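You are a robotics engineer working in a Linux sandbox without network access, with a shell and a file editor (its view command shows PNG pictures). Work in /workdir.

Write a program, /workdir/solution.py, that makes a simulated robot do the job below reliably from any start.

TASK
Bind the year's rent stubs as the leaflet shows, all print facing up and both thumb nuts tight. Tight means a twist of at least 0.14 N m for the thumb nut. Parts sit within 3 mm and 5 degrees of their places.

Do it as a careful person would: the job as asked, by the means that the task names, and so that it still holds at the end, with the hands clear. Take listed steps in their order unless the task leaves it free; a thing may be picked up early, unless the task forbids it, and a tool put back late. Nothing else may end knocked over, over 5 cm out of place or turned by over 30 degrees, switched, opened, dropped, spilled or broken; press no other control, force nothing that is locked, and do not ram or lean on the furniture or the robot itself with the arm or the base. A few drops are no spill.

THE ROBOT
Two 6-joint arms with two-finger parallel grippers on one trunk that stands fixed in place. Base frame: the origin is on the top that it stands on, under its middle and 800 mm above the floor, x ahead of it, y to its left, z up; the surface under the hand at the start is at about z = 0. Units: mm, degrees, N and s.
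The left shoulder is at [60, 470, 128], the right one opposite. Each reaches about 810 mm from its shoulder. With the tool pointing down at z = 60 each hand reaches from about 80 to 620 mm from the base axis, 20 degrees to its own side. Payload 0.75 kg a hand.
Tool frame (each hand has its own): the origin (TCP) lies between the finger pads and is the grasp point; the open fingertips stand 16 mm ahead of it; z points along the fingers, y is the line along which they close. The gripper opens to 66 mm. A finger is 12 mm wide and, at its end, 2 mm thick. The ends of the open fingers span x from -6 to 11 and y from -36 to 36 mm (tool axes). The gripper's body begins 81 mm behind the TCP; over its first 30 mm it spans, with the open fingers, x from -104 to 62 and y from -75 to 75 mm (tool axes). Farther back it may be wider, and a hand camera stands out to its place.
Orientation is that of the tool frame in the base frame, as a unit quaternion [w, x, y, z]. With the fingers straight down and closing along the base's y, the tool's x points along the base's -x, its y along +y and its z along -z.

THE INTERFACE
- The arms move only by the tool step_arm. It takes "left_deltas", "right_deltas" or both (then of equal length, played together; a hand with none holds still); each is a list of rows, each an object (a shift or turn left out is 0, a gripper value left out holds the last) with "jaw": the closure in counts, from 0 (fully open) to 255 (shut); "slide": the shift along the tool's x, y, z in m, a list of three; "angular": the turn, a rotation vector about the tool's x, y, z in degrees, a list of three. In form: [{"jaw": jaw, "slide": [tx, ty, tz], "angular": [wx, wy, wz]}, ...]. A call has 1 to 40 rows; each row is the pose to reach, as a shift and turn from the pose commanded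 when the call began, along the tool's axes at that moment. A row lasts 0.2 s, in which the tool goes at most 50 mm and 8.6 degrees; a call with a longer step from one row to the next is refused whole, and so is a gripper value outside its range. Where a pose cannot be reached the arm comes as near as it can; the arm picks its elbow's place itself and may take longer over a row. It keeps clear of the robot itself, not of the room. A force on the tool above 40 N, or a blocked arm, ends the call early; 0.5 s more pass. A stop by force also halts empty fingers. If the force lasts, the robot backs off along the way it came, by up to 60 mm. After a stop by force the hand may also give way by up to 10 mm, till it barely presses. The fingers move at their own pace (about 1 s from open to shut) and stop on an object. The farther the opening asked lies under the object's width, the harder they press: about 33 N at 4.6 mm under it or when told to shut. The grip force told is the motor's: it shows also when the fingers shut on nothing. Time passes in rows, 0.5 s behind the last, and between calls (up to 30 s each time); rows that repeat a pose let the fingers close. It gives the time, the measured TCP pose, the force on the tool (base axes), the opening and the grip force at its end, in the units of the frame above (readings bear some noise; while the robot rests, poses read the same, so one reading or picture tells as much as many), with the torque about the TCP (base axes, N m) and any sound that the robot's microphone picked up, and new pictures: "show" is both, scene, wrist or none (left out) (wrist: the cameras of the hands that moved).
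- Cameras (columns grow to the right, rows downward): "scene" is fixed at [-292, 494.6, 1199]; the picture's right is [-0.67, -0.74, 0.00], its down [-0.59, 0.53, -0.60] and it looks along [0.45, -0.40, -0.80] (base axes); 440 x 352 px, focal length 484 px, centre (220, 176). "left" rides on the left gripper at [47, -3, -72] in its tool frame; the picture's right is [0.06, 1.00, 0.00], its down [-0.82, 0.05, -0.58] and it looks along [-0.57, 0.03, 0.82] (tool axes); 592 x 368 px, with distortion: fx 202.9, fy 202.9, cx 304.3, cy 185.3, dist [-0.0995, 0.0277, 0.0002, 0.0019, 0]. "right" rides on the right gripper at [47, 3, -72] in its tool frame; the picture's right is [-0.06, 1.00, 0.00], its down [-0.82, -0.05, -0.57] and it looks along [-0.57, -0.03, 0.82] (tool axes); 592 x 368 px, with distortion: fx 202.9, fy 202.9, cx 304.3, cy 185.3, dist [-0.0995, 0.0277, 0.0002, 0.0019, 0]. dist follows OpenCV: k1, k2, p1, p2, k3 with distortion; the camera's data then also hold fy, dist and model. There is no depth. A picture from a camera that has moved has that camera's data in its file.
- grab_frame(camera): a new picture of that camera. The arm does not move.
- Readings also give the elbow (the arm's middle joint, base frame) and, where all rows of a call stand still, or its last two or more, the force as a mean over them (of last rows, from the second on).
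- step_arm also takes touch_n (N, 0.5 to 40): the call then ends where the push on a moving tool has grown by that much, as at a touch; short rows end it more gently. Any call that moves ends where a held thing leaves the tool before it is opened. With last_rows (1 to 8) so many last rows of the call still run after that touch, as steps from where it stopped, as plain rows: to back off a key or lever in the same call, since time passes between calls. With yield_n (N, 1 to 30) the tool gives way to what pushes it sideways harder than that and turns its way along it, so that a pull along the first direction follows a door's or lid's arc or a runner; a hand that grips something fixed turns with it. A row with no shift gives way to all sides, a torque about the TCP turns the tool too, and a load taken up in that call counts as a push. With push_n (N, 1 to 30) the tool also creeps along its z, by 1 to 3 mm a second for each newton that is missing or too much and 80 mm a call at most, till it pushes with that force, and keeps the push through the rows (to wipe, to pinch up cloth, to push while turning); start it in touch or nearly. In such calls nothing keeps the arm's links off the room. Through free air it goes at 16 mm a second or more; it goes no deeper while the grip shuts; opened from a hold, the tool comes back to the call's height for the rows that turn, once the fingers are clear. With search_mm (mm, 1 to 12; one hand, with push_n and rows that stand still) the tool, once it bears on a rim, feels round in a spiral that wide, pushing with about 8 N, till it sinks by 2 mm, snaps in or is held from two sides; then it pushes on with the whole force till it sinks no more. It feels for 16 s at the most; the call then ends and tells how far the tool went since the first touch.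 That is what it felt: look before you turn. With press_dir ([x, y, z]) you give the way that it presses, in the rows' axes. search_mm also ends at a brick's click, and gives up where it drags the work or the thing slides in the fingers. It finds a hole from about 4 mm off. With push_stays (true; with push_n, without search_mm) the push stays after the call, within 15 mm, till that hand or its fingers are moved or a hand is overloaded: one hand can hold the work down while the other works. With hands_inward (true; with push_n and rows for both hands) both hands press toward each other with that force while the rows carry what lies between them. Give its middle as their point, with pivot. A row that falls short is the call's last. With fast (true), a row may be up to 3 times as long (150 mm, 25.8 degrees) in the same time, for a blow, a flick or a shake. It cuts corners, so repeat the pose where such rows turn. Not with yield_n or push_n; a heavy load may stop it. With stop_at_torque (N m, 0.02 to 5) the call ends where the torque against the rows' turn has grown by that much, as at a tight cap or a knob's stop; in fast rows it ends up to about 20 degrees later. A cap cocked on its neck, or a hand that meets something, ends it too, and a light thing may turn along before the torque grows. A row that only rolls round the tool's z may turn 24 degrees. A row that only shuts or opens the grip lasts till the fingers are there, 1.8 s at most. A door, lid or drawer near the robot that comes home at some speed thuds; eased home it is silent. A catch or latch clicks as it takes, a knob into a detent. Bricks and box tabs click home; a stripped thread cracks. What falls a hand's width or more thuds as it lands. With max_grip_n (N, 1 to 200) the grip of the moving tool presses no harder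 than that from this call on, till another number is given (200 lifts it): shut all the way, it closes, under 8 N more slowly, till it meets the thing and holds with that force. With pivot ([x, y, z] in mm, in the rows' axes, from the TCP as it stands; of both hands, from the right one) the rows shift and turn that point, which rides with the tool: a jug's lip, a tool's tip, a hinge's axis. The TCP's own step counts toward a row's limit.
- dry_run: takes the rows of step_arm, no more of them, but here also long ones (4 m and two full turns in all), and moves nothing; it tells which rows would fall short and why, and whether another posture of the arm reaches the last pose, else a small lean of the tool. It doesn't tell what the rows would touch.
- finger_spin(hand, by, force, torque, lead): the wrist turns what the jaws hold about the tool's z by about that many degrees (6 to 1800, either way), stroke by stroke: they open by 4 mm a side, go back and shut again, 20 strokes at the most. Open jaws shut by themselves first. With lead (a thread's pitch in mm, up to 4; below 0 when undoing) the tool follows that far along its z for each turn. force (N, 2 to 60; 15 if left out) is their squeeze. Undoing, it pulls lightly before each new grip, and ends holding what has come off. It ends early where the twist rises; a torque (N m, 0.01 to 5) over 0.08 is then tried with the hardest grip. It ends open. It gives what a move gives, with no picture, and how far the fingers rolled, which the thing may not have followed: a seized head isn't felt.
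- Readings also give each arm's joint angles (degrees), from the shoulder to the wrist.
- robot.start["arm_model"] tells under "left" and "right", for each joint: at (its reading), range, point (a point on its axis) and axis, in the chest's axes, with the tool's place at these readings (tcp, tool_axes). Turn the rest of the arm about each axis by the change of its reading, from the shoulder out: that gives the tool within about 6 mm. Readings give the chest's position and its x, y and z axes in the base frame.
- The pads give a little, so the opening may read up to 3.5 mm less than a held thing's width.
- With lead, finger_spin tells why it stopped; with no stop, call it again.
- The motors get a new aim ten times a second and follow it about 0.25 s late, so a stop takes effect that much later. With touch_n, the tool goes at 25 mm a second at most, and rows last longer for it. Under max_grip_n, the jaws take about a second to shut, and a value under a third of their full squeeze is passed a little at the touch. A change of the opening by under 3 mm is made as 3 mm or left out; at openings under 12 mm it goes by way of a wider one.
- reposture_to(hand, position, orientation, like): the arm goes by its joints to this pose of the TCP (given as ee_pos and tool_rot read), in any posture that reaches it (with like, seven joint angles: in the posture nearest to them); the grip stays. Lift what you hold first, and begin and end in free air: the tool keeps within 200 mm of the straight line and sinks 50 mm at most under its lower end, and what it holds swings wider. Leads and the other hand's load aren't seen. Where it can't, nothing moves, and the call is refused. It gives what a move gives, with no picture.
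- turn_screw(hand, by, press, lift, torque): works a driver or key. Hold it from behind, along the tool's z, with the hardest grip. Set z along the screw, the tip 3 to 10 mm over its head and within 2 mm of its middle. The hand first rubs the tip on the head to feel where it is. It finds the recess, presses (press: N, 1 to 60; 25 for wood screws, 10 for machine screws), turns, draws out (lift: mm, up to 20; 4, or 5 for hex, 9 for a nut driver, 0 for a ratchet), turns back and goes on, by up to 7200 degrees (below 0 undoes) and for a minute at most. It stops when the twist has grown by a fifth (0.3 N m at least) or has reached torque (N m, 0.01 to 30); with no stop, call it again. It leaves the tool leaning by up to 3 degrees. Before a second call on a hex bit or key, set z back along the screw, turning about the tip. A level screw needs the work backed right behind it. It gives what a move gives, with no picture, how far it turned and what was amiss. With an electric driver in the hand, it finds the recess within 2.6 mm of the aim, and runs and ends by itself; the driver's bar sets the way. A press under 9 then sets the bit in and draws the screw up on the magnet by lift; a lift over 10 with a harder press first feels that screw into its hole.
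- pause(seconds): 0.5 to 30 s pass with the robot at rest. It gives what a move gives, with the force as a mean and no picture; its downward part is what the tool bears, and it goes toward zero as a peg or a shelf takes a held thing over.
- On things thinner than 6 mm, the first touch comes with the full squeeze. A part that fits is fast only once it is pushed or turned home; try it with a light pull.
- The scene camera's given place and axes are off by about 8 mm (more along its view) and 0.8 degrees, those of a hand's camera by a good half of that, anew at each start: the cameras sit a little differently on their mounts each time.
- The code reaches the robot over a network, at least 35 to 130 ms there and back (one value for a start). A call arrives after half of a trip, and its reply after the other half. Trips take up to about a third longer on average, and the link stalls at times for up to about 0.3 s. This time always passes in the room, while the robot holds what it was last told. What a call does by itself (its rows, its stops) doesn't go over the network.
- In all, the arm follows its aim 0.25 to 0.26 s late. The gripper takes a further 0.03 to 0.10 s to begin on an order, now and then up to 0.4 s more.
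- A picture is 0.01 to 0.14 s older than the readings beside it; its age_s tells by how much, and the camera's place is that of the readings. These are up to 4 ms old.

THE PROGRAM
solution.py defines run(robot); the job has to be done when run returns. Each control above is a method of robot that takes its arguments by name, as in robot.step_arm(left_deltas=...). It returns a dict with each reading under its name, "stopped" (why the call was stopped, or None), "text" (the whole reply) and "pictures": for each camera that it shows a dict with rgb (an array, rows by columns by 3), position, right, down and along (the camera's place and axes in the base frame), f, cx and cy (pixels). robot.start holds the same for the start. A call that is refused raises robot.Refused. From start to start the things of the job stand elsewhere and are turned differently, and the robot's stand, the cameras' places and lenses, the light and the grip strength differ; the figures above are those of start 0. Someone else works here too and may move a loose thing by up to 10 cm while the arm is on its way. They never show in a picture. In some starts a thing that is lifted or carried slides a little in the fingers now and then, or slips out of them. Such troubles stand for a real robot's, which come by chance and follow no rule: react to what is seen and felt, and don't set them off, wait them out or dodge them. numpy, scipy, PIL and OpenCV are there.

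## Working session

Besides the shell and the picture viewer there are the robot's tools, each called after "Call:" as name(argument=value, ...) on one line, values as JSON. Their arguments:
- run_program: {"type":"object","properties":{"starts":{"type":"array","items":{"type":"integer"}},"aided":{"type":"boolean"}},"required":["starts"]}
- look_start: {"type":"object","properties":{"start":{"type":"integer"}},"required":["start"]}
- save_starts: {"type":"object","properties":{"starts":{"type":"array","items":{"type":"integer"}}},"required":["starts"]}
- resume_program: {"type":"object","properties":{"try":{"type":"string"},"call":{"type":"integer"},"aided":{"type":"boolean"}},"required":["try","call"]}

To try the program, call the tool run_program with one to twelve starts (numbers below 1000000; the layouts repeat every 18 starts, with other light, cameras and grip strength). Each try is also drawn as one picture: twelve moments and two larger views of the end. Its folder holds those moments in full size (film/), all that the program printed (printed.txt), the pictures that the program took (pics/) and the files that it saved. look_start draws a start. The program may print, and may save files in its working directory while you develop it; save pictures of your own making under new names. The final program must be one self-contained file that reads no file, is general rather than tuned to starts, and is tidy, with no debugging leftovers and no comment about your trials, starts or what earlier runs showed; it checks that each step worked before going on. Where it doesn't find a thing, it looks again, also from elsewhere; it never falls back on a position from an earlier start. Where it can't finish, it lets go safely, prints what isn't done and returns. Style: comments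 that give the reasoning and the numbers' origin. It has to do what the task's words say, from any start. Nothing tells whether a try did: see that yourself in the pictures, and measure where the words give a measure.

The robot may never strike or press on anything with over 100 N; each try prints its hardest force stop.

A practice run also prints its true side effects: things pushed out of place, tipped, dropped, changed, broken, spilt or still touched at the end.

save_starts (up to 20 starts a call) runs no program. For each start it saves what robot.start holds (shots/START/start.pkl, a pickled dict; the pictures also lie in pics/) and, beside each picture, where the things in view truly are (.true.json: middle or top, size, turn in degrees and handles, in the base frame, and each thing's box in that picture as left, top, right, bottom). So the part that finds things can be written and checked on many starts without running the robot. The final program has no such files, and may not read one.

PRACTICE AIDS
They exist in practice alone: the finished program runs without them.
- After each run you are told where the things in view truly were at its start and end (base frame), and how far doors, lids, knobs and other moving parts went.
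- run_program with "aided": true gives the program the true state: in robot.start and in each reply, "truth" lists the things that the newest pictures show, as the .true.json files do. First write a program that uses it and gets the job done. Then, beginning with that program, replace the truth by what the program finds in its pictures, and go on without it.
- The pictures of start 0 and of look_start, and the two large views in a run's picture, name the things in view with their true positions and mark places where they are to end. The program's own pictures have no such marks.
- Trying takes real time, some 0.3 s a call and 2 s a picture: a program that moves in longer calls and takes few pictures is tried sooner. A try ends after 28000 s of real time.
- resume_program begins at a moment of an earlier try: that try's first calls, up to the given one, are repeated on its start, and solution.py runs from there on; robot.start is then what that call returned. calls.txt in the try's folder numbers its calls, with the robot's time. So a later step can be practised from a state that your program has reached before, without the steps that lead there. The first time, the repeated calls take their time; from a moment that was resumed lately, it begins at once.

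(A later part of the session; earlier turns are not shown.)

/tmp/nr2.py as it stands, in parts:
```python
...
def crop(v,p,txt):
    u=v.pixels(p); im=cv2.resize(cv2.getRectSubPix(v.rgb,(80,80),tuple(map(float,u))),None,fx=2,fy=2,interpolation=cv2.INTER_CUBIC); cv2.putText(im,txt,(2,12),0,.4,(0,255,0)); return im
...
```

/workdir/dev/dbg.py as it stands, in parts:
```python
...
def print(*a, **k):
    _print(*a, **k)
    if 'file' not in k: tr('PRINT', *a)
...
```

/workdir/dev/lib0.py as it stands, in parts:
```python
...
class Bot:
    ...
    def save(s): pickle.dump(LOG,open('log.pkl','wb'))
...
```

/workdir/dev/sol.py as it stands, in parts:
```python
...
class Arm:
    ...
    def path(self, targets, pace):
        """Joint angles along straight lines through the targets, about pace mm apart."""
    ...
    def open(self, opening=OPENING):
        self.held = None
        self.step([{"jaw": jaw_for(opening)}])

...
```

View /tmp/m.png

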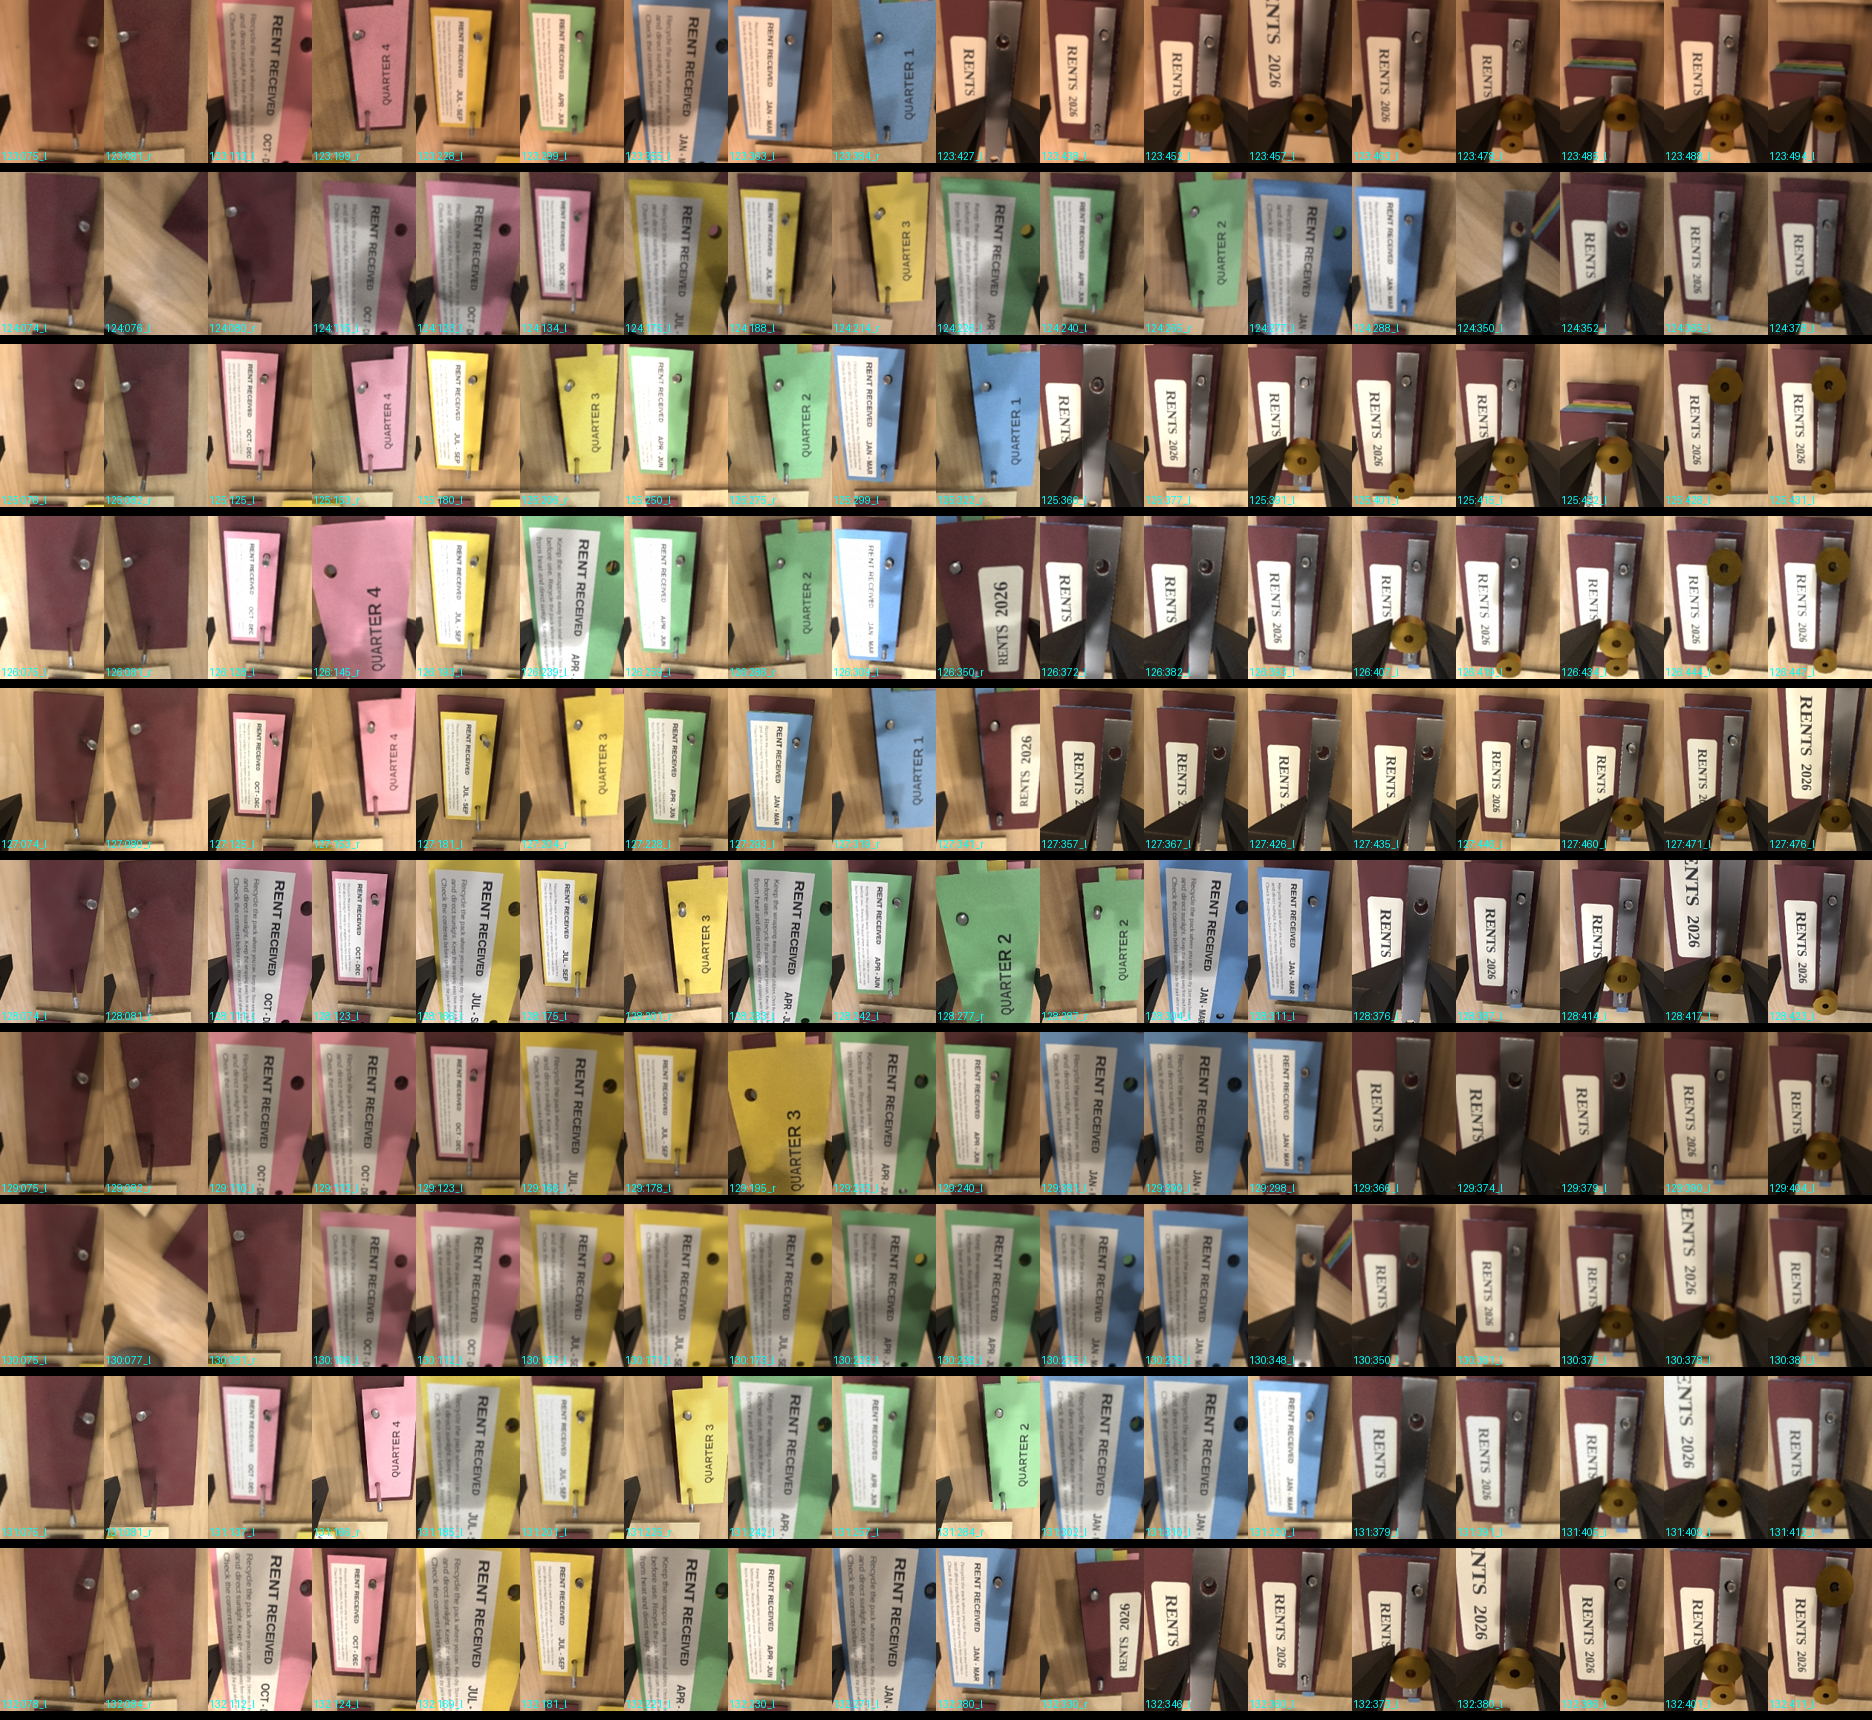

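```bash
cd /workdir; python - <<'E'
import glob,json,os,numpy as np
from PIL import Image,ImageDraw
runs=sorted(glob.glob('runs/07[23]_*'))
W=Image.new('RGB',(13*120,10*140))
for k,r in enumerate(runs):
    F=[f for f in sorted(glob.glob(r+'/pics/*.png')) if 'scene' not in f and int(os.path.basename(f)[:3])>100]
    last=[a for a,b in zip(F,F[1:]) if a[-8:]!=b[-8:]][:13]
    for n,f in enumerate(last):
        m=Image.open(f).crop((205,0,405,230)).resize((120,138))
        ImageDraw.Draw(m).text((1,126),r[-3:]+':'+os.path.basename(f)[:5],fill='cyan'); W.paste(m,(120*n,140*k))
W.save('/tmp/m.png')
sel=[('072_start123',120,135),('072_start123',140,160),('072_start123',178,200),('072_start123',238,300),('072_start127',243,266),('072_start127',367,416),('072_start127',476,490),('073_start128',228,262)]
ims=[]
for r,a,b in sel:
    for f in sorted(glob.glob(f'runs/{r}/pics/*.png')):
        if a<=int(os.path.basename(f)[:3])<=b:
            m=Image.open(f).resize((237,147)); ImageDraw.Draw(m).text((1,135),r[-3:]+':'+os.path.basename(f)[:5],fill='cyan'); ims.append(m)
print(len(ims))
W=Image.new('RGB',(237*8,147*((len(ims)+7)//8)))
for i,m in enumerate(ims): W.paste(m,(237*(i%8),147*(i//8)))
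W.save('/tmp/m2.png')
E
```

```text
54
```

View /tmp/m.png

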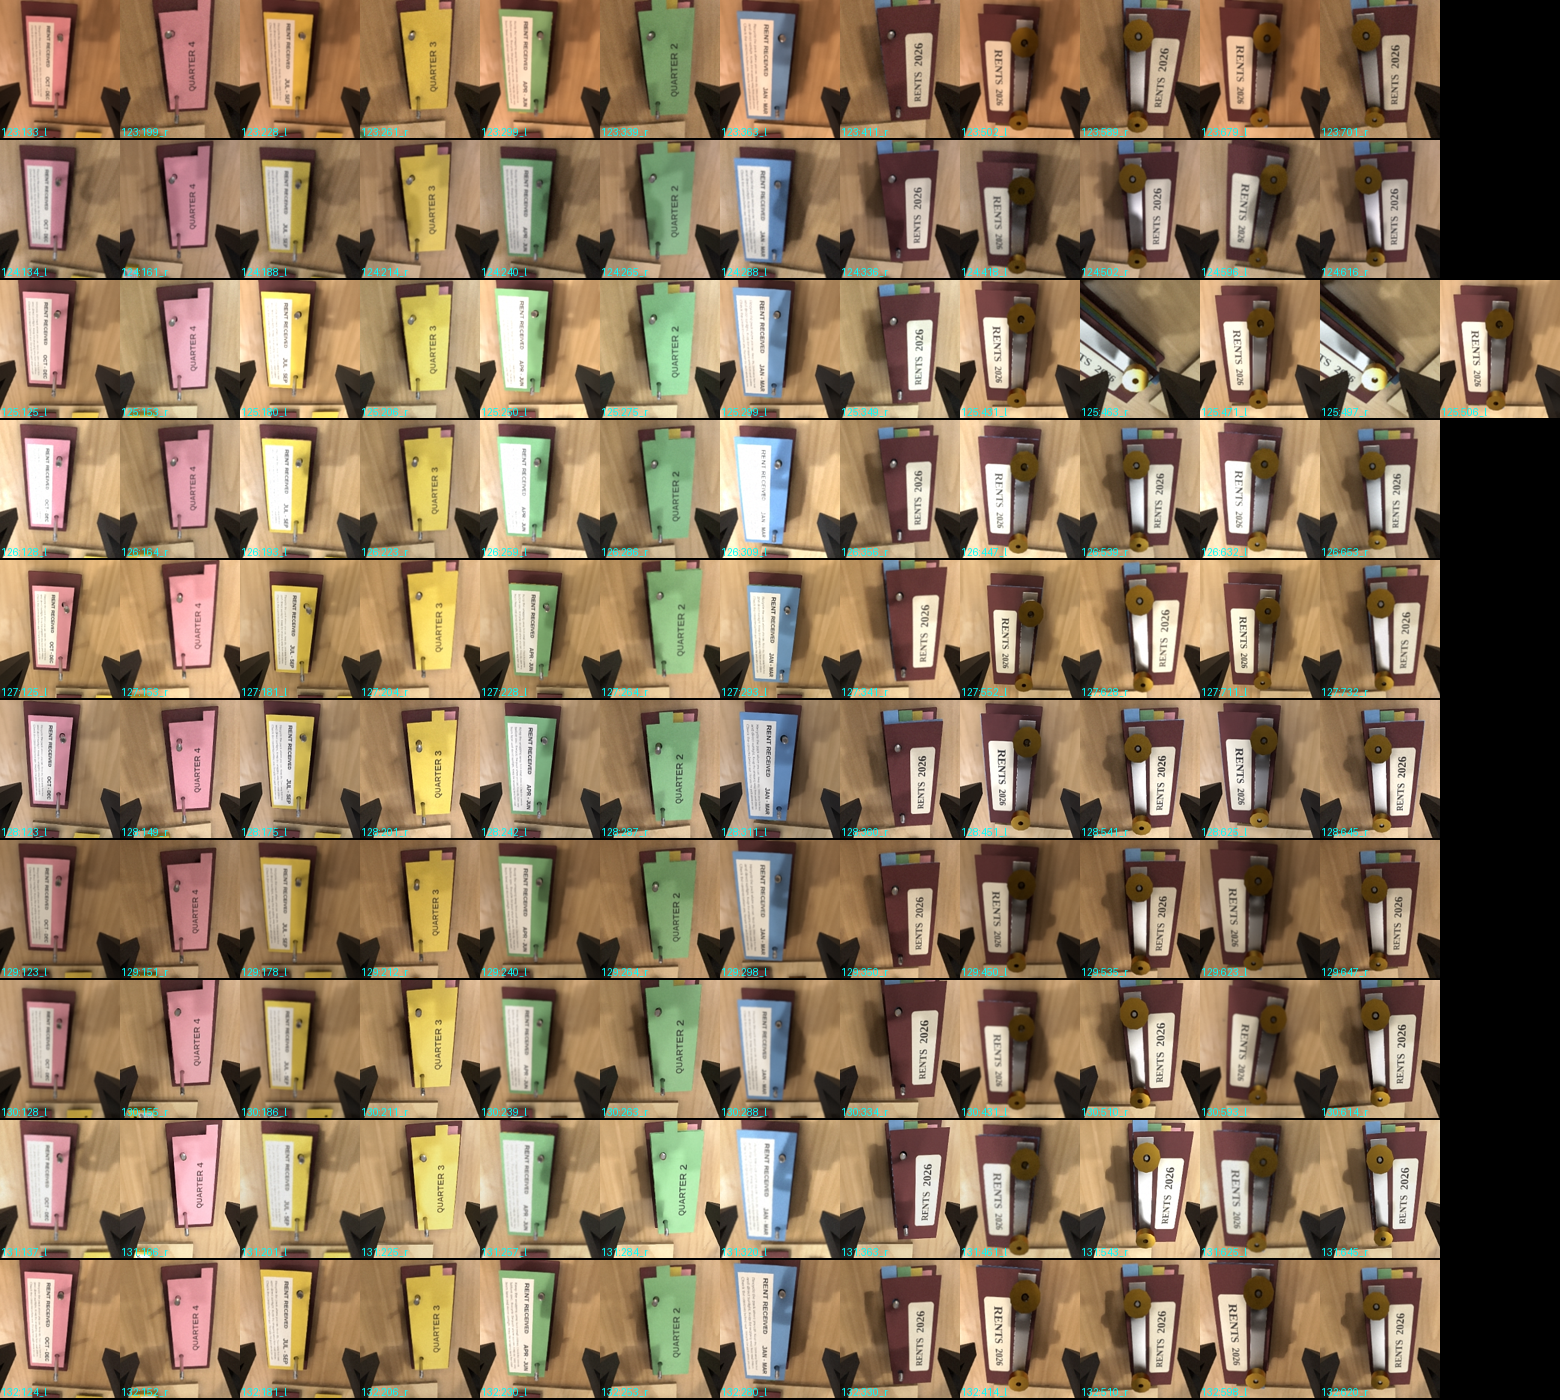

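View /tmp/m2.png

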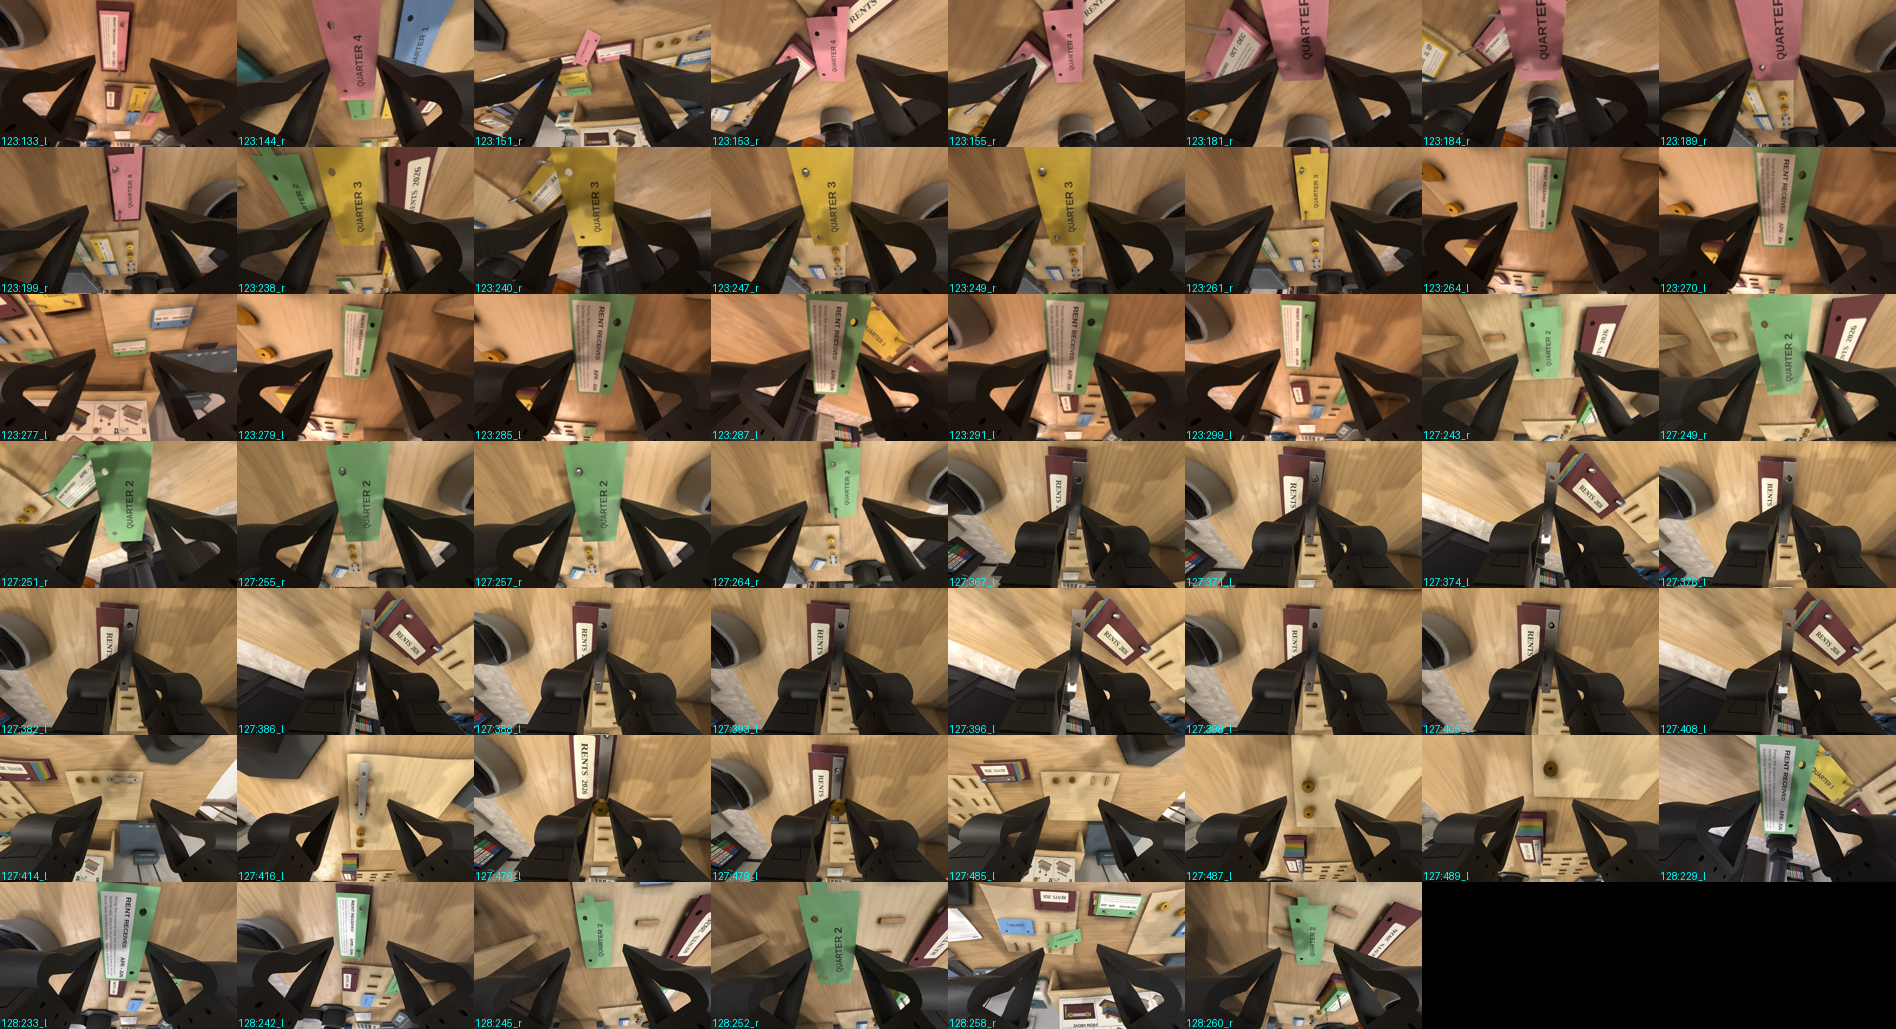

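```bash
cd /workdir; md5sum solution.py runs/07[23]_*/solution.py | cut -c1-8 | sort | uniq -c; grep -n "^import\|^from" solution.py; grep -nc "truth\|pickle\|imwrite" solution.py; python - <<'E'
import glob,json,os,numpy as np
from PIL import Image,ImageDraw
runs=sorted(glob.glob('runs/07[23]_*'))
W=Image.new('RGB',(5*200,2*230))
for k,r in enumerate(runs):
    last=None
    for f in sorted(glob.glob(r+'/pics/*right.png')):
        if int(os.path.basename(f)[:3])<100: continue
        p=json.load(open(f[:-3]+'json'))['position']
        a=np.array(Image.open(f).convert('RGB')).astype(int)[50:170,280:340]
        if p[2]<220 and p[1]>-110 and (a[...,2]>a[...,0]+15).mean()>0.5: last=f
    m=Image.open(last).crop((205,0,405,230)); ImageDraw.Draw(m).text((1,218),r[-3:]+':'+os.path.basename(last)[:5],fill='cyan')
    W.paste(m,(200*(k%5),230*(k//5)))
W.save('/tmp/m3.png')
E
```

```text
     11 38169d82
14:from contextlib import suppress
15:from dataclasses import dataclass, replace
16:from itertools import cycle, islice, product
18:import cv2
19:import numpy as np
20:from numpy.linalg import inv, norm
21:from scipy.optimize import least_squares
22:from scipy.spatial.transform import Rotation
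0
```

View /tmp/m3.png

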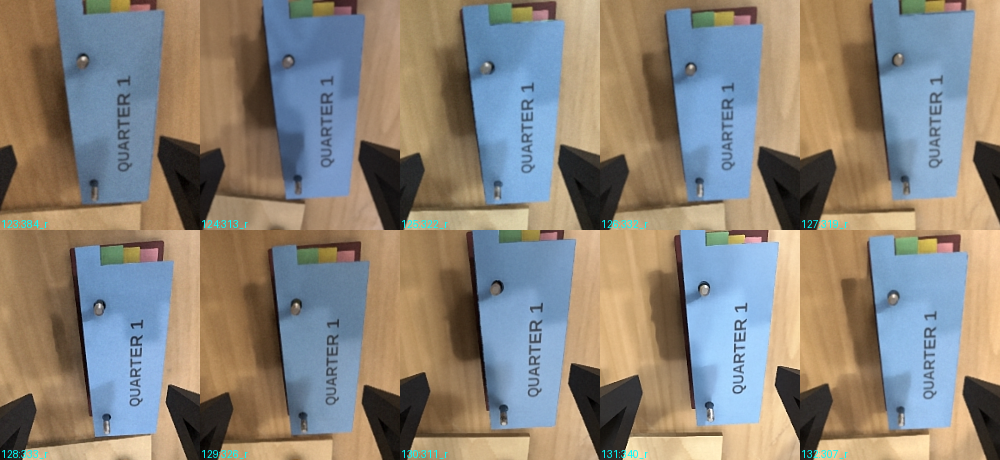

